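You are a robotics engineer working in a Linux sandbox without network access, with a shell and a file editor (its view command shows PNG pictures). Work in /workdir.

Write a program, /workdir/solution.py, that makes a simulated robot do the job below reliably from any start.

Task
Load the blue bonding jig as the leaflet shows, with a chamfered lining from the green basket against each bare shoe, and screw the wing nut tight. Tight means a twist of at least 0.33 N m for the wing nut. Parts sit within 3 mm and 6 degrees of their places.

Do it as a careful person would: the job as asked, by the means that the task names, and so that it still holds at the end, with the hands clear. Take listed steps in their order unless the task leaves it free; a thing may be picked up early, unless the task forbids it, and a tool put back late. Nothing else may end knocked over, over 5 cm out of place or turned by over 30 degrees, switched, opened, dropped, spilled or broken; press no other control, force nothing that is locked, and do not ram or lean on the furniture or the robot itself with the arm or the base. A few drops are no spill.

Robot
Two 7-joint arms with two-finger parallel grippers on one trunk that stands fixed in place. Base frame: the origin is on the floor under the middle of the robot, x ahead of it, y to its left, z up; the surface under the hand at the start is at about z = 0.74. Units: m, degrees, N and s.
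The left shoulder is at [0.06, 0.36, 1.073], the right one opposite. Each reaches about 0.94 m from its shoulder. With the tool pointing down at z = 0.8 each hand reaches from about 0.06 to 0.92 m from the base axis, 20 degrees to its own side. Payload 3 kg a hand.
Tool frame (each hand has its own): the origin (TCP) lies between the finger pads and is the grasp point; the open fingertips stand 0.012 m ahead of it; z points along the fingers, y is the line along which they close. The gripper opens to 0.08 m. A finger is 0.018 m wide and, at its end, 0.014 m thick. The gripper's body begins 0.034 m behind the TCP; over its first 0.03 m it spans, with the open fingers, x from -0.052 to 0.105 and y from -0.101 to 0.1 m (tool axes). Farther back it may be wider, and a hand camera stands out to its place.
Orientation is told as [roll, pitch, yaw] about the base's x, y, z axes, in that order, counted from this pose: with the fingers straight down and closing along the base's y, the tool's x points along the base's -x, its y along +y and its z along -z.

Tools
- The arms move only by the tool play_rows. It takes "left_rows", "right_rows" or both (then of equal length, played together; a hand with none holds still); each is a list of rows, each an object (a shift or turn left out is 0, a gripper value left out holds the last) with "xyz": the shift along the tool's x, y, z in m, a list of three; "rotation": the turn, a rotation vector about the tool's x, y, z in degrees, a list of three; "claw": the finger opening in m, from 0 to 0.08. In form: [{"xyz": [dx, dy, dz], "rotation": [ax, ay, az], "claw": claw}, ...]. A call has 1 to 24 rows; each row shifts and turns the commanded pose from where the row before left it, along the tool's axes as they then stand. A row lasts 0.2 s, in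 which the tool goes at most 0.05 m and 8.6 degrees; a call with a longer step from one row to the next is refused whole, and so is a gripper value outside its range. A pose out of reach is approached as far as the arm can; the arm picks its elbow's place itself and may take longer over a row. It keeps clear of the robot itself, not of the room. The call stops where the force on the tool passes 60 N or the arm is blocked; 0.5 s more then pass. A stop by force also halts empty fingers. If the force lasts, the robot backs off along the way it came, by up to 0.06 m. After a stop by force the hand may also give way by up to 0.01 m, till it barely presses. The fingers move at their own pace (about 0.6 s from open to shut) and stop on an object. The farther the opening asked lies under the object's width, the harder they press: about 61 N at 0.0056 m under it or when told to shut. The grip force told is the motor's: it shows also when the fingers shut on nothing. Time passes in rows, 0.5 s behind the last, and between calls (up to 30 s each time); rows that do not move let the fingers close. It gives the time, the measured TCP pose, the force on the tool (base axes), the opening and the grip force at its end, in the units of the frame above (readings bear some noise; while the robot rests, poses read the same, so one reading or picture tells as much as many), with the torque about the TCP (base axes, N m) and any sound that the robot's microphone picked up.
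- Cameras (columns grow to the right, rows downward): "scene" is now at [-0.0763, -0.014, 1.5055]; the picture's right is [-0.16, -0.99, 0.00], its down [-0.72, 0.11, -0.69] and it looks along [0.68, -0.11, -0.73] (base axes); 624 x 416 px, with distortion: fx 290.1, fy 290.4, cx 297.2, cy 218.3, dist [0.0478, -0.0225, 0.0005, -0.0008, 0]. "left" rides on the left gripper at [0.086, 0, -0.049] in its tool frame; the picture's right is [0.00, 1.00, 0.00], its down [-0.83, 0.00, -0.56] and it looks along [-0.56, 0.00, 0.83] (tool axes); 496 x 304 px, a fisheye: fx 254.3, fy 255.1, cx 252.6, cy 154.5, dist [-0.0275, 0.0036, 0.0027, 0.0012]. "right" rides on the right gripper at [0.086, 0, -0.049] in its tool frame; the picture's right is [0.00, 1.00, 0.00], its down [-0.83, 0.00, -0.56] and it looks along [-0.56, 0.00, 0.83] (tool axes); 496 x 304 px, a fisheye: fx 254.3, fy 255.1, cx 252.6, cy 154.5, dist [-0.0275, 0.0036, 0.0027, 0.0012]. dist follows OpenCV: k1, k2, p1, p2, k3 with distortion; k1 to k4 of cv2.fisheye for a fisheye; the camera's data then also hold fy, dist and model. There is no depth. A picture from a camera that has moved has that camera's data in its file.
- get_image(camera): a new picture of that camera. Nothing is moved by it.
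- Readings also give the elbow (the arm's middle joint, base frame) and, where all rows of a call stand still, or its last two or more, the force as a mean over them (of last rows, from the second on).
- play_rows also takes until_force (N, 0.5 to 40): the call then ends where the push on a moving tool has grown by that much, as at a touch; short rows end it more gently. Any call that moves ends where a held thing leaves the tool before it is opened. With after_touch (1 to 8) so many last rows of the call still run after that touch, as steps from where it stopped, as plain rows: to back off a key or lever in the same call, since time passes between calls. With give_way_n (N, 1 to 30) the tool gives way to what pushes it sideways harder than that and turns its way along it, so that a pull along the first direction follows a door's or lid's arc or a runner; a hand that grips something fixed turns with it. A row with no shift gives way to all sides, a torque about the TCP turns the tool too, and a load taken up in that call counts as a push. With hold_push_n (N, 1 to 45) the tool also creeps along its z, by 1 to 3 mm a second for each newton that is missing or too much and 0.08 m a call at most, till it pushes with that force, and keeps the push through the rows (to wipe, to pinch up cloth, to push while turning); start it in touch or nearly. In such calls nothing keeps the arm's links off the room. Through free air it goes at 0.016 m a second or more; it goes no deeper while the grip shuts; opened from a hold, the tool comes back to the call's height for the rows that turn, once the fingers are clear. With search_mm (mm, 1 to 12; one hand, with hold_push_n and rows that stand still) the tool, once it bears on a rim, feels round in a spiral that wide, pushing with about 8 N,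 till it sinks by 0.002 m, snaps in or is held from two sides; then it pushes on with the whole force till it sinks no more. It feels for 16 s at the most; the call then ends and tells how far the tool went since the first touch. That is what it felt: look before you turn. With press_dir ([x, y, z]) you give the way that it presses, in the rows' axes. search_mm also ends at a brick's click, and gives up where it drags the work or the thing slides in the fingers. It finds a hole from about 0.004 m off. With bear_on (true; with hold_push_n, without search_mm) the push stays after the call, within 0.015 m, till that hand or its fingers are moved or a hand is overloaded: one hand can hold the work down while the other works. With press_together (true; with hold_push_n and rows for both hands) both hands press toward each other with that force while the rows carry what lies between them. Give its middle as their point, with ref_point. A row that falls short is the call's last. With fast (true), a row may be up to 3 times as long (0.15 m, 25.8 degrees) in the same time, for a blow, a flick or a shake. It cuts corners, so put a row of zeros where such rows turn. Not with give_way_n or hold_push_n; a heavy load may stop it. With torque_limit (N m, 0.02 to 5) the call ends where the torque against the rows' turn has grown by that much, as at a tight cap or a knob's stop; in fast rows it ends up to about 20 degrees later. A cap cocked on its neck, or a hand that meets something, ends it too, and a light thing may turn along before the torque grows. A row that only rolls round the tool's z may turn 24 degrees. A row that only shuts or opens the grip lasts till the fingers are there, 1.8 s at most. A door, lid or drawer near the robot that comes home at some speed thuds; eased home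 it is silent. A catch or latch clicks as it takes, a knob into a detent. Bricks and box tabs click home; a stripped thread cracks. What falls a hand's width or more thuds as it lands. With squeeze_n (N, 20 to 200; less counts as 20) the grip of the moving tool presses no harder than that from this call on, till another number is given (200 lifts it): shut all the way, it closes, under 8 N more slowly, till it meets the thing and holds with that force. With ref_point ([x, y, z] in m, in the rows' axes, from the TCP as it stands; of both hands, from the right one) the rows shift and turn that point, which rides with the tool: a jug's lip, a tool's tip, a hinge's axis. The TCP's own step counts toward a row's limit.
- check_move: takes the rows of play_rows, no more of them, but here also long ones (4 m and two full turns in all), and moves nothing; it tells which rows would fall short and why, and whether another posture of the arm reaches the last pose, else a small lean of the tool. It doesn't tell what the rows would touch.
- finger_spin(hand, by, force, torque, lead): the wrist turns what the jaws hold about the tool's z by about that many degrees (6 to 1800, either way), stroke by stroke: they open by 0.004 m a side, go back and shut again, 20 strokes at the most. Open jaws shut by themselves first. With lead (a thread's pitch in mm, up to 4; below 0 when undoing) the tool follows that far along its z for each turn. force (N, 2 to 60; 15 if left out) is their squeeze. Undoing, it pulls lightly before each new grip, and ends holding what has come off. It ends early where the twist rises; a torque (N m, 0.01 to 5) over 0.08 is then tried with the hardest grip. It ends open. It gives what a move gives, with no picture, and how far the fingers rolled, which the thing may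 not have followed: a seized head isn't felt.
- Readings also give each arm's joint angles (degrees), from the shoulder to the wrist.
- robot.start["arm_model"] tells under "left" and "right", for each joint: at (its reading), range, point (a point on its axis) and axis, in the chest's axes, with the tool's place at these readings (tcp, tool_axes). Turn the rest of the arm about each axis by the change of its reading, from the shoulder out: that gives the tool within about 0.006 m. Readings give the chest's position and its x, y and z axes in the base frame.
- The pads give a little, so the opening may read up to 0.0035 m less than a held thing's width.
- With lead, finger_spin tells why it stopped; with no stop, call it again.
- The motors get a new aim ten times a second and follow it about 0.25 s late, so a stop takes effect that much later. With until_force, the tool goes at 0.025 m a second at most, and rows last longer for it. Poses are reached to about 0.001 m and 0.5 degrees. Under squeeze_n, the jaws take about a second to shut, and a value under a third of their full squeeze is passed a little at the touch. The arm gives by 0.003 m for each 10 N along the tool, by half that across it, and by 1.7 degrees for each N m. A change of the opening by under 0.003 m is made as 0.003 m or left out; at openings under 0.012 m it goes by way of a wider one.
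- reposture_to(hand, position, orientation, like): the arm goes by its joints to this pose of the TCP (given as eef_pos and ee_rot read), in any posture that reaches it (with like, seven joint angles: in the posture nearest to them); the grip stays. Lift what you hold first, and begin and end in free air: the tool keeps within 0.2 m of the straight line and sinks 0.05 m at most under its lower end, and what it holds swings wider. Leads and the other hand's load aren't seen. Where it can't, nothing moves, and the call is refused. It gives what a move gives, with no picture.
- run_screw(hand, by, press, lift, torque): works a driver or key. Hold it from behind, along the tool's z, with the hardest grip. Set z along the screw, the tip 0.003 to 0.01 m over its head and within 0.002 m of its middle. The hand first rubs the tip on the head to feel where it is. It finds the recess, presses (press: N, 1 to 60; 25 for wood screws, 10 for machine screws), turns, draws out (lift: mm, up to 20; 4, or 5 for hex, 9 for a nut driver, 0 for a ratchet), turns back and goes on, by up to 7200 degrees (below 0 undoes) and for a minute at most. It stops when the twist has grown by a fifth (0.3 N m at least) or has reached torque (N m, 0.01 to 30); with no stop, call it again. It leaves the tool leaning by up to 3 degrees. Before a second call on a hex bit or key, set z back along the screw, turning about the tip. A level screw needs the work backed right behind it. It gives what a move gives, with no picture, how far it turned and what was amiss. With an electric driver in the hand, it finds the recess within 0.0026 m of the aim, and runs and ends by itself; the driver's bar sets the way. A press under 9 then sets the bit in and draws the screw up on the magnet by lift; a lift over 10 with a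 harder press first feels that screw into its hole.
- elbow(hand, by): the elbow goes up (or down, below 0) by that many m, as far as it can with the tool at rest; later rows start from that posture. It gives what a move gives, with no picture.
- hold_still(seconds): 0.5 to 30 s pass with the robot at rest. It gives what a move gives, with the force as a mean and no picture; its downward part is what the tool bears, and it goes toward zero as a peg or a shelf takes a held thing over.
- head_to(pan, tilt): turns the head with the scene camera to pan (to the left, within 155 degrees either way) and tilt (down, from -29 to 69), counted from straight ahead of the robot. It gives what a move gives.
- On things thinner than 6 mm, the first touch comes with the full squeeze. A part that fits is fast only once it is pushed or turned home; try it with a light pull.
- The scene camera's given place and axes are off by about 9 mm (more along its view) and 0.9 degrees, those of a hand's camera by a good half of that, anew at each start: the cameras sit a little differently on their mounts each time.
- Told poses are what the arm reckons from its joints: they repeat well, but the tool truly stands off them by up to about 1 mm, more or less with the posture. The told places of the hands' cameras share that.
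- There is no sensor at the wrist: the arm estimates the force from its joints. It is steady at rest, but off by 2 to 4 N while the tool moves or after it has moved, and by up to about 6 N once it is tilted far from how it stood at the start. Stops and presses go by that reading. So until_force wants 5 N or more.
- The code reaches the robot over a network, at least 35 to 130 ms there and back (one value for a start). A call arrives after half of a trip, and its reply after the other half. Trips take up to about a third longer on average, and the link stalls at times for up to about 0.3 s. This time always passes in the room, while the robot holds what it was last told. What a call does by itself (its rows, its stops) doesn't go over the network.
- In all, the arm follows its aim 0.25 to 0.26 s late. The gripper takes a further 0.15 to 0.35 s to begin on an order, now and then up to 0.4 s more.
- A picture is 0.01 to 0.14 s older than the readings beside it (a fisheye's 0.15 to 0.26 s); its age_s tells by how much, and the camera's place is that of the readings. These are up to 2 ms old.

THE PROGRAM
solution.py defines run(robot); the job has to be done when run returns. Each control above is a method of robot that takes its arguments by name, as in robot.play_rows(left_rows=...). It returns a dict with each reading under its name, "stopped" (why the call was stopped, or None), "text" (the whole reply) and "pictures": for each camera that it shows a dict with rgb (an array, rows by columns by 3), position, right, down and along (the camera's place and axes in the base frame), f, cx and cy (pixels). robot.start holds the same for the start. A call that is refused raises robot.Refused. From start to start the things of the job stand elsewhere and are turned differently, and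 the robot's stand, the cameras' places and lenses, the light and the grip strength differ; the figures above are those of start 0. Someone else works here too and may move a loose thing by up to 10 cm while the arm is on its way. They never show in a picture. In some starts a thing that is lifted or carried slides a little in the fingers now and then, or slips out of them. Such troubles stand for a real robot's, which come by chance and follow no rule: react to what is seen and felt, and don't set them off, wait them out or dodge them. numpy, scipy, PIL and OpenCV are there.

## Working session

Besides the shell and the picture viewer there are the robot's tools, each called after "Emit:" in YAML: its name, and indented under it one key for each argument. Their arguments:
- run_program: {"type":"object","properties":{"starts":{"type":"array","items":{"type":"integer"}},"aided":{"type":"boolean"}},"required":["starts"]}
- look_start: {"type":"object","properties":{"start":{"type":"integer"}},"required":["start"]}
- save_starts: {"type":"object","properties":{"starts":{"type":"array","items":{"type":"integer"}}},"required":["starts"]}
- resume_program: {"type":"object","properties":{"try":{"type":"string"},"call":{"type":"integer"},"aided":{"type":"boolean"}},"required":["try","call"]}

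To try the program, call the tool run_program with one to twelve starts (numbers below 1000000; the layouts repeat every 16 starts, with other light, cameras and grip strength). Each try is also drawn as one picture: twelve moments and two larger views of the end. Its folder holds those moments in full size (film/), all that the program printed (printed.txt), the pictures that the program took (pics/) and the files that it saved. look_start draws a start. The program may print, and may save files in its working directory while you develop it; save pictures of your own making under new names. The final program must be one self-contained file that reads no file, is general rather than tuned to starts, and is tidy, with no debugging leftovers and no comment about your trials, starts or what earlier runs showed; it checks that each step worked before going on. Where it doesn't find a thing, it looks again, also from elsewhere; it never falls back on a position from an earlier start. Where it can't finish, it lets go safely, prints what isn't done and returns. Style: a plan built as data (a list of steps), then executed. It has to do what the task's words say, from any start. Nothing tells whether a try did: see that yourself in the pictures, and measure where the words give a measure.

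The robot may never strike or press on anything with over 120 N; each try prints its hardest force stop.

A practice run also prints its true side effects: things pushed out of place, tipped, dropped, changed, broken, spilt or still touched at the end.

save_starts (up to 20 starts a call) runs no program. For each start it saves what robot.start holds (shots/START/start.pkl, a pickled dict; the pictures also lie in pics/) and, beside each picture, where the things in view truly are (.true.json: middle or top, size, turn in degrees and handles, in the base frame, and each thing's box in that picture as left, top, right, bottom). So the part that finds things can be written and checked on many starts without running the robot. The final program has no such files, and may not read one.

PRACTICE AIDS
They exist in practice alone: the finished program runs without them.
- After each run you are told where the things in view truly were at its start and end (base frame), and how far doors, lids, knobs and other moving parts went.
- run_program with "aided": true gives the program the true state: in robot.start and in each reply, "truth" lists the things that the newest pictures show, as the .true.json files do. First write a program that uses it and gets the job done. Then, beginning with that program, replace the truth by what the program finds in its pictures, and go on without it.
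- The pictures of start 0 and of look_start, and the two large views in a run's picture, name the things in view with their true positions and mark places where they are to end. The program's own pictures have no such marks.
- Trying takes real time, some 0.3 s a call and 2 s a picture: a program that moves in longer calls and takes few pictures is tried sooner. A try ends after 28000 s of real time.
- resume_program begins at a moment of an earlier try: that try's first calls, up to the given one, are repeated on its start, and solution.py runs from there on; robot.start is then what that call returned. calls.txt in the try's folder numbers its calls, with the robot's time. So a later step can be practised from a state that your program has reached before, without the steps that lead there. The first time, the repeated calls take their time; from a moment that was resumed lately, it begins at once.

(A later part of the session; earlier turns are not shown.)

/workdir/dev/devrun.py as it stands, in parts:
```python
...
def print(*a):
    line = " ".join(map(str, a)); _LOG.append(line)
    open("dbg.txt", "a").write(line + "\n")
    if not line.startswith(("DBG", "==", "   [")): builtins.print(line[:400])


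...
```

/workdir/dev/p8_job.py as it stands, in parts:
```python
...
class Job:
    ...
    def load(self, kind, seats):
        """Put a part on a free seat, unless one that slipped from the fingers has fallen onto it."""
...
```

```bash
cd /workdir && cat dev/p5_hand.py dev/p6_kinds.py
```

```text
# ---------------------------------------------------------------- the hands

DOWN = turn(y=180)
FINGERTIP, OPEN = 12.0, 80.0
FINGER_BOXES = np.array([[(-9, 0, -4), (9, 14, 12)], [(-10, 6, -13), (10, 21, -4)], [(-10.5, 11, -36), (10.5, 26, -13)]])
BODY_BOXES = MM * np.array([[(-19, -102, -116), (19, 102, -34)], [(-31, -80, -105), (31, 80, -70)],
                            [(-53, -18, -82), (-28, 18, -44)], [(72, -14, -84), (110, 14, -49)],
                            [(25, -6, -98), (80, 6, -68)], [(-50, -50, -280), (50, 90, -105)]])
STRIDE, LOADED_STRIDE, NEAR_STRIDE, CREEP, SWING = 40.0, 25.0, 10.0, 1.7, 8.0
TOUCH, FIRM_TOUCH = 8.0, 12.0
UPPER_ARM, FOREARM, FOREARM_CRANK, WRIST_OFFSET, HAND_LENGTH = 0.327, 0.393, 12.0, 0.088, 0.207


class Trouble(Exception):
    """An attempt that has to be given up and made anew."""


class Hopeless(Trouble):
    """A trouble that no new attempt will mend."""


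def tool_pose(point, yaw, pitch=0.0, roll=0.0):
    return shift(*point) @ turn(z=yaw) @ turn(y=pitch) @ turn(x=roll) @ DOWN


def raised(pose, by):
    return shift(z=by * MM) @ pose


def yaw_and_tilt(pose):
    """A tool's orientation as a heading and a tilt (rotation vector) from pointing down at that heading."""
    level = pose @ DOWN
    yaw = np.degrees(np.arctan2(level[1, 0] - level[0, 1], level[0, 0] + level[1, 1]))
    return yaw, as_six(turn(z=-yaw) @ level)[3:]


def hand_boxes(opening, narrowest=None):
    """Boxes (tool frame) round the hand, with the room that its fingers sweep between two openings."""
    finger = FINGER_BOXES + np.array([[0, opening if narrowest is None else narrowest, 0], [0, opening, 0]]) / 2
    return np.concatenate([finger * MM, np.sort(finger * [MM, -MM, MM], 1), BODY_BOXES])


def lowest(pose, boxes):
    """The height of the boxes' lowest corner."""
    return pose[2, 3] + (boxes * pose[2, :3]).min(1).sum(1).min()


def gap(pose, boxes, points):
    """The least distance (mm, 40 at most) from the points to the boxes."""
    points = carry(inv(pose), points)
    points = points[np.all((points > boxes.min((0, 1)) - 0.04) & (points < boxes.max((0, 1)) + 0.04), 1)]
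    beyond = np.maximum(np.maximum(boxes[:, :1] - points, points - boxes[:, 1:]), 0)
    return np.sqrt(np.einsum("bpk,bpk->bp", beyond, beyond).min(initial=0.04 ** 2)) / MM


def crowding(pose, boxes, clouds):
    """How close the boxes come to the clouds (points, margin); infinite inside a margin."""
    cost = 0.0
    for points, margin in clouds:
        spare = gap(pose, boxes, points) / margin - 1
        if spare < 0:
            return np.inf
        cost += 2 * np.exp(-1.5 * spare)
    return cost


def cheapest(options, extra):
    """Of the options (cost, item) the one that costs least together with extra(item); (inf, None) if none does."""
    best = np.inf, None
    for cost, item in sorted(options, key=lambda option: option[0]):
        if cost >= best[0]:
            break
        cost += extra(item)
        if cost < best[0]:
            best = cost, item
    return best


class Hand:
    """One arm: its readings, the pose it was last told to take (aim), its camera and its moves."""

    def __init__(self, robot, side):
        self.robot, self.side, self.sign = robot, side, 1 if side == "left" else -1
        start = robot.start
        self.shoulder = np.add(start["chest position"], start["arm_model"][side]["point"][1])
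        self.ranges = np.array(start["arm_model"][side]["range"])
        self.read(start)
        self.aim = self.pose
        self.camera = inv(self.pose) @ View(start["pictures"][side]).told
        self.mount, self.calibrated = np.eye(4), False
        self.park = tool_pose((0.30, 0.66 * self.sign, 1.08), 50 * self.sign)
        self.home, self.home_joints = tool_pose((0.5, 0.33 * self.sign, 1.1), 0), self.joints

    def read(self, reply):
        roll, pitch, yaw = reply[self.side + "_ee_rot"]
        self.pose = tool_pose(reply[self.side + "_eef_pos"], yaw, pitch, roll)
        self.opening = reply[self.side + "_grip_width"] / MM
        self.joints = list(reply[self.side + "_joint angles"])
        self.force = np.array(reply[self.side + "_ft_force"])
        self.moment = np.array(reply[self.side + "_moment"])

    def posture(self, pose):
        """The distance from the shoulder to the wrist, and the angle by which the hand bends down from the forearm."""
        axis = pose[:3, 2]
        flange = pose[:3, 3] - HAND_LENGTH * axis - self.shoulder
        stretch = np.hypot(flange @ axis, np.linalg.norm(flange - (flange @ axis) * axis) - WRIST_OFFSET)
        away = np.linalg.norm(flange[:2])
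        outward = np.arctan2(axis[:2] @ flange[:2] / away, -axis[2])
        to_wrist = np.arctan2(away - WRIST_OFFSET * np.cos(outward), WRIST_OFFSET * np.sin(outward) - flange[2])
        at_wrist = np.arccos(min((FOREARM ** 2 - UPPER_ARM ** 2 + stretch ** 2) / (2 * FOREARM * stretch), 1))
        return stretch, np.degrees(to_wrist - at_wrist - outward) - FOREARM_CRANK

    def bearing(self, point):
        return np.degrees(np.arctan2(point[1] - self.shoulder[1], point[0] - self.shoulder[0]))

    def twist(self, pose):
        """The tool's heading against the arm's, counted from the middle of the wrist's range."""
        return wrap(yaw_and_tilt(pose)[0] - self.bearing(pose[:3, 3] - HAND_LENGTH * pose[:3, 2]) + 55 * self.sign)

    def strain(self, pose, slack=0.0):
        """How awkward a pose is for this arm; infinite out of its reach or far from pointing down."""
        if pose[2, 2] > -0.55 + 0.01 * slack:
            return np.inf
        (stretch, bend), twist, across = self.posture(pose), abs(self.twist(pose)), -self.sign * self.bearing(pose[:3, 3])
        if max(225 - stretch / MM, stretch / MM - 708, twist - 170, 2 * (across - 60), -24 - bend) > slack:
            return np.inf
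        return (50 * max(stretch - 0.66, 0.28 - stretch, 0) + 0.15 * max(twist - 145, 0) + 0.004 * twist
                + 0.1 * max(across - 45, 0) + 0.12 * max(10 - bend, 0))

    def wound_up(self):
        """Whether the arm has left its usual posture or has a joint at its end."""
        shoulder = self.joints[0] + self.sign * self.bearing(self.pose[:3, 3])
        return (max(abs(shoulder) - 20, abs(self.joints[2]), abs(self.joints[4]) - 15) > 80
                or np.abs(self.ranges.T - self.joints).min() < 1.5)

    def reposture(self):
        self.read(self.robot.reposture_to(hand=self.side, position=self.home[:3, 3].tolist(), orientation=[0, 0, 0],
                                          like=self.home_joints))
        self.aim = self.pose

    def path(self, start, goal, stride):
        """The poses, one a row, from start to goal; the heading goes round the way that the wrist allows."""
        (yaw, tilt), (end_yaw, end_tilt) = yaw_and_tilt(start), yaw_and_tilt(goal)
        swing, way = wrap(end_yaw - yaw), goal[:3, 3] - start[:3, 3]
        if abs(swing) > 10 or np.linalg.norm(way[:2]) > 0.05:
            free = self.twist(goal) - self.twist(start) + self.bearing(goal[:3, 3]) - self.bearing(start[:3, 3])
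            swing += 360 * round((free - swing) / 360)
        count = int(max(np.linalg.norm(way) / (stride * MM), (abs(swing) + np.linalg.norm(end_tilt - tilt)) / SWING)) + 1
        return [shift(*(start[:3, 3] + part * way)) @ turn(z=yaw + part * swing)
                @ turn(*(tilt + part * (end_tilt - tilt))) @ DOWN for part in np.arange(1, count + 1) / count]

    def play(self, poses, opening=None, **options):
        """Play the poses as rows; returns why they were stopped, or None."""
        for first in range(0, len(poses), 24):
            rows = []
            for pose in poses[first:first + 24]:
                step, self.aim = as_six(inv(self.aim) @ pose), pose
                rows.append({"xyz": (step[:3] * MM).tolist(), "rotation": step[3:].tolist()})
                if opening is not None:
                    rows[-1]["claw"] = float(np.clip(opening, 0, OPEN) * MM)
            reply = self.robot.play_rows(**{self.side + "_rows": rows}, **options)
            self.read(reply)
            if reply["stopped"]:
                self.aim = self.pose
                return reply["stopped"]
        off = as_six(inv(self.aim) @ self.pose)
        if np.linalg.norm(off[:3]) > 8 or np.linalg.norm(off[3:]) > 4:
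            self.aim = self.pose
            return "the arm fell short"
        return None

    def move(self, *goals, stride=STRIDE, opening=None):
        """Go through free air by straight lines, coming to rest at each goal; the aim is kept from drifting off."""
        poses = [self.aim]
        for goal in goals:
            if np.abs(as_six(inv(poses[-1]) @ goal)).max() > 0.05:
                poses += self.path(poses[-1], goal, stride) + [goal]
        stopped = self.play(poses[1:] or poses, opening)
        if stopped:
            raise Trouble(f"the {self.side} arm was held up: {stopped}")
        if len(poses) > 5:
            self.aim = self.aim @ nudge(0.6 * as_six(inv(self.aim) @ self.pose))

    def trim(self, goal, within=0.35):
        """Go to a goal close by, and take up what the arm's dead band leaves."""
        for gain in (1.0, 0.8, 0.8):
            off = as_six(inv(self.pose) @ goal)
            if np.hypot(*off[:2]) < within and abs(off[2]) < 2 * within and np.abs(off[3:]).max() < 1.2 * within:
                return
            self.move(self.aim @ nudge(gain * off), stride=NEAR_STRIDE)

    def lower(self, by, until=TOUCH):
        """Creep straight down; returns how much of the way (mm) is left where something was touched."""
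        start, end = self.aim, self.pose[2, 3] - by * MM
        stopped = self.play(self.path(start, raised(start, -by), CREEP), until_force=until)
        if stopped and "row's line" in stopped:
            self.aim = raised(start, (self.pose[2, 3] - start[2, 3]) / MM)
        return (self.pose[2, 3] - end) / MM if stopped else 0.0

    def roll(self, by, step=23.0, lead=0.0, **options):
        """Turn clockwise about the fingers' axis, advancing by lead (mm) for each full turn."""
        angles = np.linspace(0, by, int(abs(by) / step) + 2)[1:]
        return self.play([self.aim @ shift(z=lead * MM * a / 360) @ turn(z=a) for a in angles], **options)

    def grip(self, opening, **options):
        self.play([self.aim], opening, **options)

    def look(self):
        view = View(self.robot.get_image(camera=self.side)["pictures"][self.side], self.mount)
        view.tool = view.told @ inv(self.camera)
        view.fingers = [(FINGER, view.tool @ turn(z=side) @ shift(y=self.opening * MM / 2)) for side in (0, 180)]
        return view

    def looking_at(self, target, distance, yaw, pitch):
        """The tool's pose with the target straight before its camera."""
        pose = tool_pose((0, 0, 0), yaw, pitch)
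        return shift(*(target - carry(pose @ self.camera @ self.mount, (0, 0, distance)))) @ pose


# ---------------------------------------------------------------- the parts and the plan

def slacks(leans=(0,), twists=(0,), offsets=(0,)):
    """Ways for a hand to stand off its grip, which the part takes up as the fingers shut: their costs and motions."""
    both_ways = lambda values: sorted({sign * value for value in values for sign in (1, -1)})
    errors = np.array([(0, y, 0, a, 0, c) for a in both_ways(leans) for c in both_ways(twists) for y in both_ways(offsets)])
    return 0.12 * np.abs(errors).sum(1), np.array([about(FINGERTIP * MM * UP, nudge(error)) for error in errors])


EXACT = slacks()


@dataclass(eq=False)
class Grip:
    """A hold on a part (mm)."""
    pose: np.ndarray                # the tool's pose in the part's frame
    width: float                    # the opening with the part between the pads
    opening: float                  # the opening before the grip
    cost: float
    slack: tuple

    @property
    def loose(self):
        return min(max(self.width + 7, 14), OPEN)

    def holds(self, opening):
        return max(self.width - 4, 0.8) < opening < self.width + 3


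def from_above(place, yaws, width, opening, cost=0.0, pitches=(0, 8, -8, 16, -16, 24, 32), slack=EXACT):
    """Grips on an upright part, with the fingertips' lowest corner near a place."""
    return [Grip(tool_pose((place + 6 * abs(np.sin(np.radians(pitch))) * UP) * MM, yaw, pitch) @ shift(z=-FINGERTIP * MM),
                 width, opening, cost + 0.1 * abs(pitch), slack) for yaw in yaws for pitch in pitches]


def all_round(place, rotation, depth, width, opening, cost, slack=EXACT, asides=(0,)):
    """Grips from all sides of a line (the y axis after a rotation), with the fingertips reaching past it by depth."""
    return [Grip(nudge([*place, *rotation]) @ turn(z=yaw) @ turn(y=pitch) @ shift(aside * MM, 0, (depth - FINGERTIP) * MM),
                 width, opening, cost + abs(aside) / 4, slack)
            for yaw in (0, 180) for aside in asides for pitch in np.arange(0, 360, 7.5)]


@dataclass(eq=False)
class Kind:
    """A sort of part: how it looks, how it is gripped and how it is let go (mm, degrees)."""
    name: str
    shape: Shape
    period: int                     # it looks the same after this turn; 0 if it is round
    hues: tuple                     # the ranges of its yellowness and redness
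    tint: tuple                     # weights of the tints in which it stands out from the ground
    grips: tuple = ()               # holds with which it can be put on the jig
    other_grips: tuple = ()         # holds with which it can only be moved to a better place
    entry: float = 0.0              # the height over its seat at which it can first touch the jig
    fall: float = 0.0               # the greatest height over its seat at which it may be let go
    floors: tuple = (0,)            # the heights over the table at which it is looked for
    lookalikes: tuple = ()          # changes of its pose after which it looks nearly the same
    rests: tuple = ()               # the tilts at which it can lie after a fall, other than upright
    tilts: tuple = ()               # the tilts at which it is set down to right it, the better ones first

    def __post_init__(self):
        self.spins = np.array([turn(z=angle) for angle in range(0, 360, self.period or 15)])

    def spun(self, pose):
        """The poses at which it looks just as at this one."""
        return pose @ self.spins

    def headings(self, tilt, step):
        """A tilt, turned in steps about the vertical as far as that makes it look different."""
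        return [turn(z=yaw) @ tilt for yaw in range(0, (self.period or 1) if abs(tilt[2, 2]) > 0.99 else 360, step)]

    def lying(self, turned):
        """Its pose after a turn, with its middle over the origin and its lowest point on the ground."""
        return shift(*-carry(turned, self.shape.middle)[:2], -carry(turned, self.shape.points)[:, 2].min()) @ turned


@dataclass(eq=False)
class Part:
    kind: Kind
    pose: np.ndarray
    quality: float = 0.0
    tumbled: bool = False           # its height and tilt are not known from the floor that it stands on

    @property
    def middle(self):
        return carry(self.pose, self.kind.shape.middle)

    @property
    def body(self):
        return self.kind.shape, self.pose

    @property
    def cloud(self):
        return carry(self.pose, self.kind.shape.cloud)

    @property
    def freedom(self):
        """How far a fit may be expected to shift and turn it (base axes)."""
        return np.array([3, 3, 3, 4, 4, 4] if self.tumbled else [3, 3, 0.4, 0.01, 0.01, 4 if self.kind.period else 0.01])

    def overlap(self, other):
        """The share of this part that, seen from above, lies on the other."""
        return np.mean(cKDTree(other.cloud[:, :2]).query(self.cloud[:, :2])[0] < 2 * MM)


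GREY, ORANGE, BRASS = ((-0.2, 0.25), (-0.14, 0.17)), ((0.18, 1.05), (0.04, 0.46)), ((0.33, 1.9), (-0.03, 0.42))
LEANS, BASKET_FLOOR = (0, 5, 10, 14, 18, 23), 3.0


def lining_grips(places, slack):
    """Grips on a lining's wall at these angles along it; those with its longer end before the camera cost less."""
    return [grip for angle in places for yaw in (90, -90) for z, opening, cost in ((11, 22, 0), (11.5, 12.5, 1.5), (14.5, 10, 4))
            for grip in from_above((*polar(51.7, angle), z), [angle + yaw], 4.5, opening,
                                   cost + abs(angle) * (0.06 if angle * yaw > 0 else 0.14), (0, 6, 12, 18, -6, -12, 24), slack)]


SHOES = Kind("shoe", SHOE, 360, GREY, (0.2, 0, 0),
             from_above((30.3, 0, 10.5), (0, 180), 76, OPEN) + from_above((30.3, 0, 14.5), (0, 180), 76, OPEN, 1.5),
             [grip for depth in (6, 3, 0) for grip in all_round((30.3, 0, 9.75), (0, 0, 0), depth, 76, OPEN, 4 - depth / 3)]
             + all_round((37.3, 0, 9.75), (90, 0, 0), 3, 19.5, 36, 2, slacks((0, 12)))
             + [grip for angle in (0, 25, -25) for depth in (1, -4)
                for grip in all_round((*polar(37, angle), 9.75), (0, 0, angle + 90), depth, 23.4, 38, 3 - depth / 2, slacks((0, 12)))[::2]],
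             entry=16.1, fall=9.5, lookalikes=[shift(z=SHOE_HEIGHT * MM) @ turn(x=180)],
             rests=[turn(y=90), turn(y=-90)], tilts=[turn(y=a) for a in (30, -30, 37.5, -37.5, 90, -90, 105, -105, 180)])
RINGS = Kind("clamp ring", RING, 0, GREY, (-0.4, 0, 0), from_above((0, 57.6, 4.5), (0, 180), 6.3, 24), entry=19.5, fall=18.5)
LININGS = Kind("lining", LINING, 360, ORANGE, (0, 0.6, 1.4),
               lining_grips([0], slacks(LEANS)) + lining_grips([12, -12, 22, -22], slacks(LEANS[:2])),
               lining_grips([12, -12, 22, -22], slacks(LEANS[2:]))
               + from_above((51.7, 0, 11), (90, -90), 4.5, 70, 8, (6, 15, 24), slacks((0, 10, 18), (0, 20, 35), (0, 12, 22)))
               + all_round((51, 0, 9.6), (90, 0, 0), 4, 19.2, 32, 3, slacks(LEANS[:3]))
               + all_round((51, 0, 9.6), (90, 0, 0), 4, 19.2, OPEN, 8, slacks((0, 10, 16, 22), (0, 20, 35, 48), (0, 10, 18, 26)))
               + [grip for angle in (20, -20) for grip in all_round((*polar(51, angle), 9.6), (90, 0, 0), 2, 19.2, 32, 4, slacks(LEANS[:4]))]
               + [grip for depth in (6, 3) for grip in all_round((43, 0, 9.6), (0, 0, 0), depth, 58.8, 68, 5 - depth / 3, slacks(LEANS[:3]))],
               entry=19.5, fall=11.5, floors=(BASKET_FLOOR,), lookalikes=[turn(z=along_arc) for along_arc in np.arange(-18, 19, 1.5)],
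               rests=[turn(y=90), turn(y=-90)], tilts=[turn(y=a) for a in (-15, 15, -22.5, 90)]
               + [turn(y=90) @ turn(z=a) for a in (75, -75, 90, -90, 97.5, -97.5, 180)])
CONES = Kind("spreader cone", CONE, 0, GREY, (0, 0, 0), from_above((0, 0, 18.5), [0], 29.5, 44),
             from_above((0, 0, 18.5), [0], 29.5, 44, 1, slack=slacks([10])) + all_round((0, 0, 14.5), (0, 0, 0), 4, 57.4, 70, 2),
             entry=44.2, fall=20, rests=[turn(y=180)], tilts=[turn(y=a) for a in (30, 60, 82.5, 90, 95, 180)])
WASHERS = Kind("washer", WASHER, 0, GREY, (-0.2, -0.3, 0),
               from_above((0, 0, -4), [0], 29, 44) + from_above((0, 0, 2.1), [0], 29, 44, 4),
               [grip for z in (2.1, 2.8, 3.5, 4.2) for grip in from_above((0, 0, z), [0], 29, 36, 3 * z, slack=slacks(LEANS[:3]))],
               entry=18.2, fall=9, floors=(12, 0))
BY_THE_HUB, = from_above((0, 0, 3), [0], 20.3, 36, pitches=[0])
BY_THE_WINGS, = from_above((0, 0, 8), [90], 48.6, 62, 1, pitches=[0])
NUTS = Kind("wing nut", NUT, 180, BRASS, (0, 1.2, 0), [BY_THE_HUB, BY_THE_WINGS],
            from_above((0, 0, 3), [0], 20.3, 36) + from_above((19, 0, 15), (0, 180), 3.8, 18, 4)
            + [grip for y in (0, 4, -4) for grip in from_above((0, y, 8), [90], 48.6, 58, 1 + abs(y) / 2)]
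            + all_round((0, 0, 14), (0, 0, 90), 3.5, 48.6, 60, 4, slacks(LEANS[:2]), (0, 5, -5))
            + all_round((0, 0, 5.15), (90, 0, 0), -2, 10.3, 20, 6), entry=14.2, fall=8,
            rests=[turn(y=a) @ turn(z=b) for a, b in ((125, 90), (90, 70), (90, 110))],
            tilts=[turn(y=a) @ turn(z=90) for a in (15, 30, 38, 42, 46, 125, 110)])
BASKETS = Kind("basket", BASKET, 180, ((-9, 9), (-9, 9)), (0, 0, 0))

CONE_SEAT, WASHER_SEAT, NUT_SEAT, THREAD_LENGTH, PITCH = 7.0, 33.3, 37.0, 10.0, 1.5
TIGHT = 0.8
ROUND_THE_JIG = [turn(z=station) for station in STATIONS]
ON_THE_WASHER = [shift(z=NUT_SEAT * MM) @ turn(z=angle) for angle in range(0, 180, 15)]

PLAN = [
    ("find the jig", "get_bearings"),
    ("find the parts", "take_stock"),
    ("put the first shoe on its pins", "load", SHOES, ROUND_THE_JIG),
    ("put the second shoe on its pins", "load", SHOES, ROUND_THE_JIG),
    ("put the third shoe on its pins", "load", SHOES, ROUND_THE_JIG),
    ("lay the clamp ring round the shoes", "load", RINGS, [shift()]),
    ("stand the first lining between a shoe and the ring", "load", LININGS, ROUND_THE_JIG),
    ("stand the second lining between a shoe and the ring", "load", LININGS, ROUND_THE_JIG),
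    ("stand the third lining between a shoe and the ring", "load", LININGS, ROUND_THE_JIG),
    ("put the spreader cone on the stud", "load", CONES, [shift(z=CONE_SEAT * MM)]),
    ("put the washer on the cone", "load", WASHERS, [shift(z=WASHER_SEAT * MM)]),
    ("start the wing nut on its thread", "start_thread", NUTS, ON_THE_WASHER),
    ("screw the wing nut tight", "tighten"),
]
```

```bash
cd /workdir && ls runs | tail -8; for r in runs/04[0-2]*; do echo == $r; cut -c1-170 $r/printed.txt | tail -32; done; grep -h -A30 "nut started" runs/039_start49/printed.txt | cut -c1-150
```

```text
039_start56
039_start57
039_start58
039_start59
039_start60
040_start60
041_start56
042_start56
== runs/040_start60
-0.14 -1:-0.9/-0.12 -2:-1.9/-0.62 -3:-2.7/-0.37 -4:-3.8/-0.35 -5:-4.9/-0.42 -6:-6.0/-0.40 -7:-6.8/-0.36 -8:-8.0/-0.33 -11:-10.7/-0.41 -14:-14.0/-0.24 -17:-16.7/-0.42 -20:
== runs/041_start56
-0.25 -1:-1.0/-0.41 -2:-1.8/-0.44 -3:-2.9/-0.61 -4:-3.8/-0.31 -5:-4.6/-0.54 -6:-5.6/-0.37 -7:-6.5/-0.43 -8:-7.5/-0.83 -11:-10.5/-0.75 -14:-13.8/-0.74 -17:-16.6/-0.52 -20:
== runs/042_start56
-0.25 3:1.0/0.60/18 6:4.3/0.68/19 9:7.5/0.57/19 12:10.6/0.50/19 <[[175.0]]> 15:13.3/0.59/19 18:16.5/0.55/20 21:19.1/1.02/20 24:21.9/0.75/20 <[[170.0]]> 27:24.7/0.90/20 30
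```

```bash
cd /workdir && for r in runs/04[0-2]*; do echo == $r; cat $r/printed.txt | cut -c1-1500; done; cat tr.sh; cat dev/devrun.py dev/t3.py; python - <<'E'
import pickle
L=pickle.load(open('/workdir/runs/039_start49/log.pkl','rb'))
print(L.keys())
E
```

```text
== runs/040_start60
-0.14 -1:-0.9/-0.12 -2:-1.9/-0.62 -3:-2.7/-0.37 -4:-3.8/-0.35 -5:-4.9/-0.42 -6:-6.0/-0.40 -7:-6.8/-0.36 -8:-8.0/-0.33 -11:-10.7/-0.41 -14:-14.0/-0.24 -17:-16.7/-0.42 -20:-19.2/-0.46 -30:-29.5/-0.58 -40:-40.1/-0.31 -37:-38.6/0.48 -34:-35.6/0.49 -31:-32.6/0.79 -28:-29.6/0.83 -25:-26.8/0.88 -22:-23.7/0.61 -19:-20.7/0.88 -16:-17.8/0.72 -13:-15.2/0.88 -10:-12.1/0.65 -8.5:-10.3/0.73 -7:-8.8/0.75 -5.5:-7.3/0.82 -4:-5.8/0.57 -2.5:-4.2/0.66 -1:-2.7/0.76 0.5:-1.2/0.71 2:0.2/0.78 3.5:1.4/0.52 5:2.9/0.93 6.5:4.3/0.52 8:5.7/0.97
== runs/041_start56
-0.25 -1:-1.0/-0.41 -2:-1.8/-0.44 -3:-2.9/-0.61 -4:-3.8/-0.31 -5:-4.6/-0.54 -6:-5.6/-0.37 -7:-6.5/-0.43 -8:-7.5/-0.83 -11:-10.5/-0.75 -14:-13.8/-0.74 -17:-16.6/-0.52 -20:-19.7/-0.56 -30:330.2/-0.38 -40:319.8/-0.22 -37:322.2/0.10 -34:325.2/0.08 -31:328.2/0.11 -28:-29.0/0.22 -25:-26.1/0.20 -22:-23.2/0.18 -19:-19.9/0.16 -16:-17.2/0.23 -13:-14.4/0.35 -10:-11.4/0.44 -8.5:-9.9/0.52 -7:-8.3/0.48 -5.5:-7.0/0.41 -4:-5.4/0.55 -2.5:-4.1/0.58 -1:-2.4/0.54 0.5:-1.2/0.59 2:0.4/0.58 3.5:2.0/0.51 5:3.5/0.55 6.5:4.9/0.40 8:6.5/0.24
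== runs/042_start56
-0.25 3:1.0/0.60/18 6:4.3/0.68/19 9:7.5/0.57/19 12:10.6/0.50/19 <[[175.0]]> 15:13.3/0.59/19 18:16.5/0.55/20 21:19.1/1.02/20 24:21.9/0.75/20 <[[170.0]]> 27:24.7/0.90/20 30:27.4/0.93/20 33:30.7/1.02/20 36:33.2/1.38/20 <[[159.0]]> 39:36.0/1.01/20 42:38.9/1.50/20 45:42.0/1.22/20 48:44.8/1.57/20 <[[148.0]]> 51:47.4/1.89/20 54:50.4/1.65/20 57:53.1/1.79/20 60:56.1/1.84/21 <[[138.0]]> 63:59.0/1.98/21 66:62.8/1.78/21 69:65.7/1.44/21 72:68.5/1.93/21 <[[125.0]]> 75:71.3/1.75/21 78:74.1/1.78/21 81:77.1/2.12/21 84:79.6/1.74/21 <[[114.0]]> 87:82.4/2.23/21 90:85.4/2.28/21 93:88.5/2.03/21 96:91.1/2.29/22 <[[104.0]]> 99:94.2/2.84/22
#!/bin/bash
# compact trace
grep -v "^   \[.*\] \[" runs/$1/dbg.txt | grep "shove\|choose\|Trouble\|width\|fallen\|== step\|DONE\|stopped\|DROP" | cut -c1-${2:-110}


import builtins
_LOG = []
def print(*a):
    line = " ".join(map(str, a)); _LOG.append(line)
    open("dbg.txt", "a").write(line + "\n")
    if not line.startswith(("DBG", "==", "   [")): builtins.print(line[:400])


class Recorder:
    def __init__(self, robot):
        self.robot, self.start, self.Refused, self.log, self.n = robot, robot.start, robot.Refused, [], 0
        self.log.append(("start", {}, self.strip(robot.start)))

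    @staticmethod
    def strip(r):
        r = dict(r)
        r["pictures"] = {k: {a: (cv2.imencode(".png", b)[1] if a == "rgb" else b) for a, b in p.items()} for k, p in r.get("pictures", {}).items()}
        return r

    def __getattr__(self, name):
        def call(**kw):
            r = getattr(self.robot, name)(**kw)
            self.n += 1
            self.log.append((name, kw, self.strip(r)))
            if r.get("stopped"): print("   [%d] stopped:" % self.n, r["stopped"])
            if name == "get_image": print("   [%d] picture" % self.n)
            odd = [l for l in r.get("text", "").splitlines() if not l.startswith(("left_", "right_", "chest", "head", "time", "taken", "left joints", "right joints", "stopped"))]
            if odd: print("   [%d]" % self.n, odd)
            return r
        return call


def dump_state(job):
    b = job.bench
    P = lambda p: p and (p.kind.name, p.pose, p.quality, p.tumbled)
    return dict(jig=b.jig, table=b.table, basket=P(b.basket), rest=b.rest, boards=b.boards, loose=[P(p) for p in b.loose], placed=[P(p) for p in b.placed],
                ground=list(b.ground), astray=P(b.astray), active=job.active and job.active.side, hands=[(h.mount, h.calibrated, h.aim, h.pose, h.opening) for h in job.hands])


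def load_state(job, s):
    b = job.bench
    K = {k.name: k for k in (SHOES, RINGS, LININGS, CONES, WASHERS, NUTS, BASKETS)}
    P = lambda p: p and Part(K[p[0]], *p[1:])
    b.jig, b.table, b.basket, b.rest, b.boards, b.ground = s["jig"], s["table"], P(s["basket"]), s["rest"], s["boards"], list(s.get("ground", s.get("vacated")))
    b.astray = P(s.get("astray"))
    b.loose, b.placed = [P(p) for p in s["loose"]], [P(p) for p in s["placed"]]
    for h, x in zip(job.hands, s["hands"]):
        h.mount, h.calibrated, h.aim, h.pose, h.opening = x
        if h.side == s["active"]: job.active = h


def unstrip(r):
    r = dict(r)
    r["pictures"] = {k: {a: (cv2.imdecode(b, -1) if a == "rgb" else b) for a, b in p.items()} for k, p in r.get("pictures", {}).items()}
    return r


RESUME = None
def run(robot):
    import pickle, time, traceback
    np.set_printoptions(precision=2, suppress=True, linewidth=170, legacy="1.25")
    rec, states, first = Recorder(robot), {}, 0
    try:
        if RESUME:
            old = pickle.load(open(f"/workdir/runs/{RESUME[0]}/log.pkl", "rb")); first = RESUME[1]
            rec.n = old["states"][first][0]; rec.log = old["log"][:rec.n + 1]; rec.start = unstrip(rec.log[0][2]); states = {k: v for k, v in old["states"].items() if k < first}
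        job = Job(rec)
        if RESUME: load_state(job, old["states"][first][1])
        if first == 99: first = max(states)
        result = "ALL DONE"
        for i, (words, *step) in list(enumerate(PLAN))[first:]:
            states[i] = rec.n, dump_state(job)
            print("== step", i, words, "call", rec.n, "cpu", round(time.process_time()))
            if not job.carry_out(*step):
                result = "NOT DONE " + words; break
        states[99] = rec.n, dump_state(job)
        job.withdraw()
    except Exception:
        print(traceback.format_exc()); result = "CRASH " + traceback.format_exc()[-300:]
    finally:
        pickle.dump(dict(log=rec.log, states=states), open("log.pkl", "wb"))
    print(result)
dict_keys(['log', 'states'])
```

```bash
cd /workdir && for s in 49 50 51 52 54 55 56; do echo == $s; grep -A60 "nut started" runs/039_start$s/dbg.txt | grep "nut started\|stroke\|stopped\|tight" | tail -8 | cut -c1-170; done
```

```text
== 49
DBG stroke 2.8 180 [ 2.5 -5.8 -1.3] [0.08 0.   0.19] 19.9
DBG stroke 2.1 181 [ 3.1 -4.2  0.6] [0.12 0.15 0.32] 19.9
DBG stroke 1.3 180 [ 4.6 -6.1 -1.8] [ 0.31 -0.08  0.08] 19.9
   [291] stopped: stopped in row 18 (left hand): the torque grew by the amount asked; the commanded pose is now the measured one
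DBG stroke 0.6 130 [ 3.  -3.2 -0.9] [ 0.14 -0.33  0.04] 20.4
   [293] stopped: stopped in row 3 (left hand): the torque grew by the amount asked; the commanded pose is now the measured one
DBG stroke 0.0 3 [ 2.4 -4.6 -0.8] [ 0.18 -0.15 -0.08] 20.4
DBG tight 0.83 [   0.25   -0.48    0.77   -0.53   -0.9  -135.03] 0.8778352686132856 1.8240986968037907
== 50
DBG stroke 3.2 181 [ 1.1  1.1 -1. ] [ 0.38 -0.17 -0.18] 20.0
DBG stroke 2.4 180 [ 2.2  3.1 -1.6] [ 0.07 -0.19  0.11] 19.7
DBG stroke 1.7 179 [-0.6  0.1  1.3] [ 0.22 -0.12  0.27] 18.6
   [303] stopped: stopped in row 7 (right hand): the torque grew by the amount asked; the commanded pose is now the measured one
DBG stroke 0.9 37 [ 0.5 -0.4 -0.4] [ 0.09  0.13 -0.11] 19.2
   [305] stopped: stopped in row 4 (right hand): the torque grew by the amount asked; the commanded pose is now the measured one
DBG stroke 0.8 6 [ 2.2  0.9 -1.5] [ 0.26  0.03 -0.01] 19.7
DBG tight 0.77 [  0.33   0.01   0.51   0.07  -0.94 175.96] 0.62209218700482 0.631341830011894
== 51
DBG stroke 3.0 180 [ 0.8  1.2 -0.4] [-0.41 -0.18  0.25] 20.1
DBG stroke 2.3 180 [-3.1  0.4 -0.3] [-0.27 -0.27  0.15] 20.1
DBG stroke 1.5 180 [-2.2 -0.9 -1.7] [ 0.1  -0.19  0.27] 18.6
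   [319] stopped: stopped in row 8 (right hand): the torque grew by the amount asked; the commanded pose is now the measured one
DBG stroke 0.8 51 [-1.8 -0.7 -2.7] [-0.15 -0.09  0.3 ] 19.8
   [321] stopped: stopped in row 3 (right hand): the torque grew by the amount asked; the commanded pose is now the measured one
DBG stroke 0.6 2 [ 0.1 -2.1 -1.3] [-0.08  0.21  0.37] 19.8
DBG tight 0.85 [  0.09   0.17   0.32  -0.01  -0.4  168.6 ] 0.3496020042922007 1.4331299132037887
== 52
DBG stroke 2.5 180 [3.8 0.2 0.1] [ 0.09 -0.04  0.07] 19.8
DBG stroke 1.7 181 [3.  2.3 0.6] [ 0.04 -0.09  0.  ] 19.4
DBG stroke 1.0 179 [ 1.1 -3.7  0.2] [ 0.06 -0.09  0.1 ] 18.4
   [267] stopped: stopped in row 7 (right hand): the torque grew by the amount asked; the commanded pose is now the measured one
DBG stroke 0.2 46 [ 0.5 -2.5  2.8] [ 0.27 -0.08 -0.18] 19.4
   [269] stopped: stopped in row 3 (right hand): the torque grew by the amount asked; the commanded pose is now the measured one
DBG stroke 0.0 2 [ 1.  -0.2  0.5] [0.29 0.07 0.12] 19.4
DBG tight 0.81 [  0.08   0.2    0.39   0.04  -0.79 172.48] 0.4064500048695035 0.6136579517921774
== 54
DBG stroke 2.3 180 [4.1 4.3 0.2] [-0.04  0.01  0.21] 20.0
DBG stroke 1.5 180 [3.8 1.1 0.1] [-0.12 -0.03  0.07] 19.6
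DBG stroke 0.8 180 [ 0.7  0.2 -0.3] [0.24 0.11 0.34] 18.4
   [339] stopped: stopped in row 7 (right hand): the torque grew by the amount asked; the commanded pose is now the measured one
DBG stroke 0.0 42 [ 1.4  0.5 -0.1] [0.07 0.05 0.06] 19.6
   [341] stopped: stopped in row 3 (right hand): the torque grew by the amount asked; the commanded pose is now the measured one
DBG stroke -0.1 2 [-0.5 -0.2 -1. ] [ 0.18 -0.07  0.17] 20.0
DBG tight 0.76 [  0.34  -0.33   0.59  -0.71  -1.23 125.34] 0.755301611517356 1.4682618126223357
== 55
DBG stroke 2.7 180 [-3.2  0.5  0.5] [0.   0.11 0.02] 19.8
DBG stroke 2.0 181 [-2.4 -1.  -0.2] [-0.03  0.27  0.13] 19.4
DBG stroke 1.2 179 [ 0.1 -0.8  0.4] [-0.02  0.11  0.32] 18.2
   [308] stopped: stopped in row 5 (right hand): the torque grew by the amount asked; the commanded pose is now the measured one
DBG stroke 0.5 28 [0.8 0.8 0.7] [0.09 0.18 0.31] 19.4
   [310] stopped: stopped in row 9 (right hand): the torque grew by the amount asked; the commanded pose is now the measured one
DBG stroke 0.3 17 [2.7 2.6 0. ] [-0.26  0.62  0.44] 19.6
DBG tight 0.81 [  0.09   0.04   0.37  -0.31  -0.62 123.45] 0.37287539355316024 1.240294318404664
== 56
DBG stroke 2.2 180 [-1.1  0.3  0.2] [ 0.01 -0.16 -0.26] 20.0
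DBG stroke 1.5 180 [ 0.2 -0.2  0.8] [ 0.26 -0.02 -0.15] 20.0
DBG stroke 0.7 180 [-0.9 -0.2  1.4] [ 0.1  -0.23 -0.33] 18.9
   [273] stopped: stopped in row 4 (right hand): the torque grew by the amount asked; the commanded pose is now the measured one
DBG stroke -0.0 24 [-3.   0.2  2.1] [ 0.07 -0.33 -0.38] 18.5
   [275] stopped: stopped in row 3 (right hand): the torque grew by the amount asked; the commanded pose is now the measured one
DBG stroke -0.1 1 [-0.8  1.9  0.8] [ 0.19 -0.74 -0.25] 18.5
DBG tight 0.81 [  0.22   0.09   0.52   1.27  -1.27 133.94] 0.6326164210265879 1.5666549472387166
```

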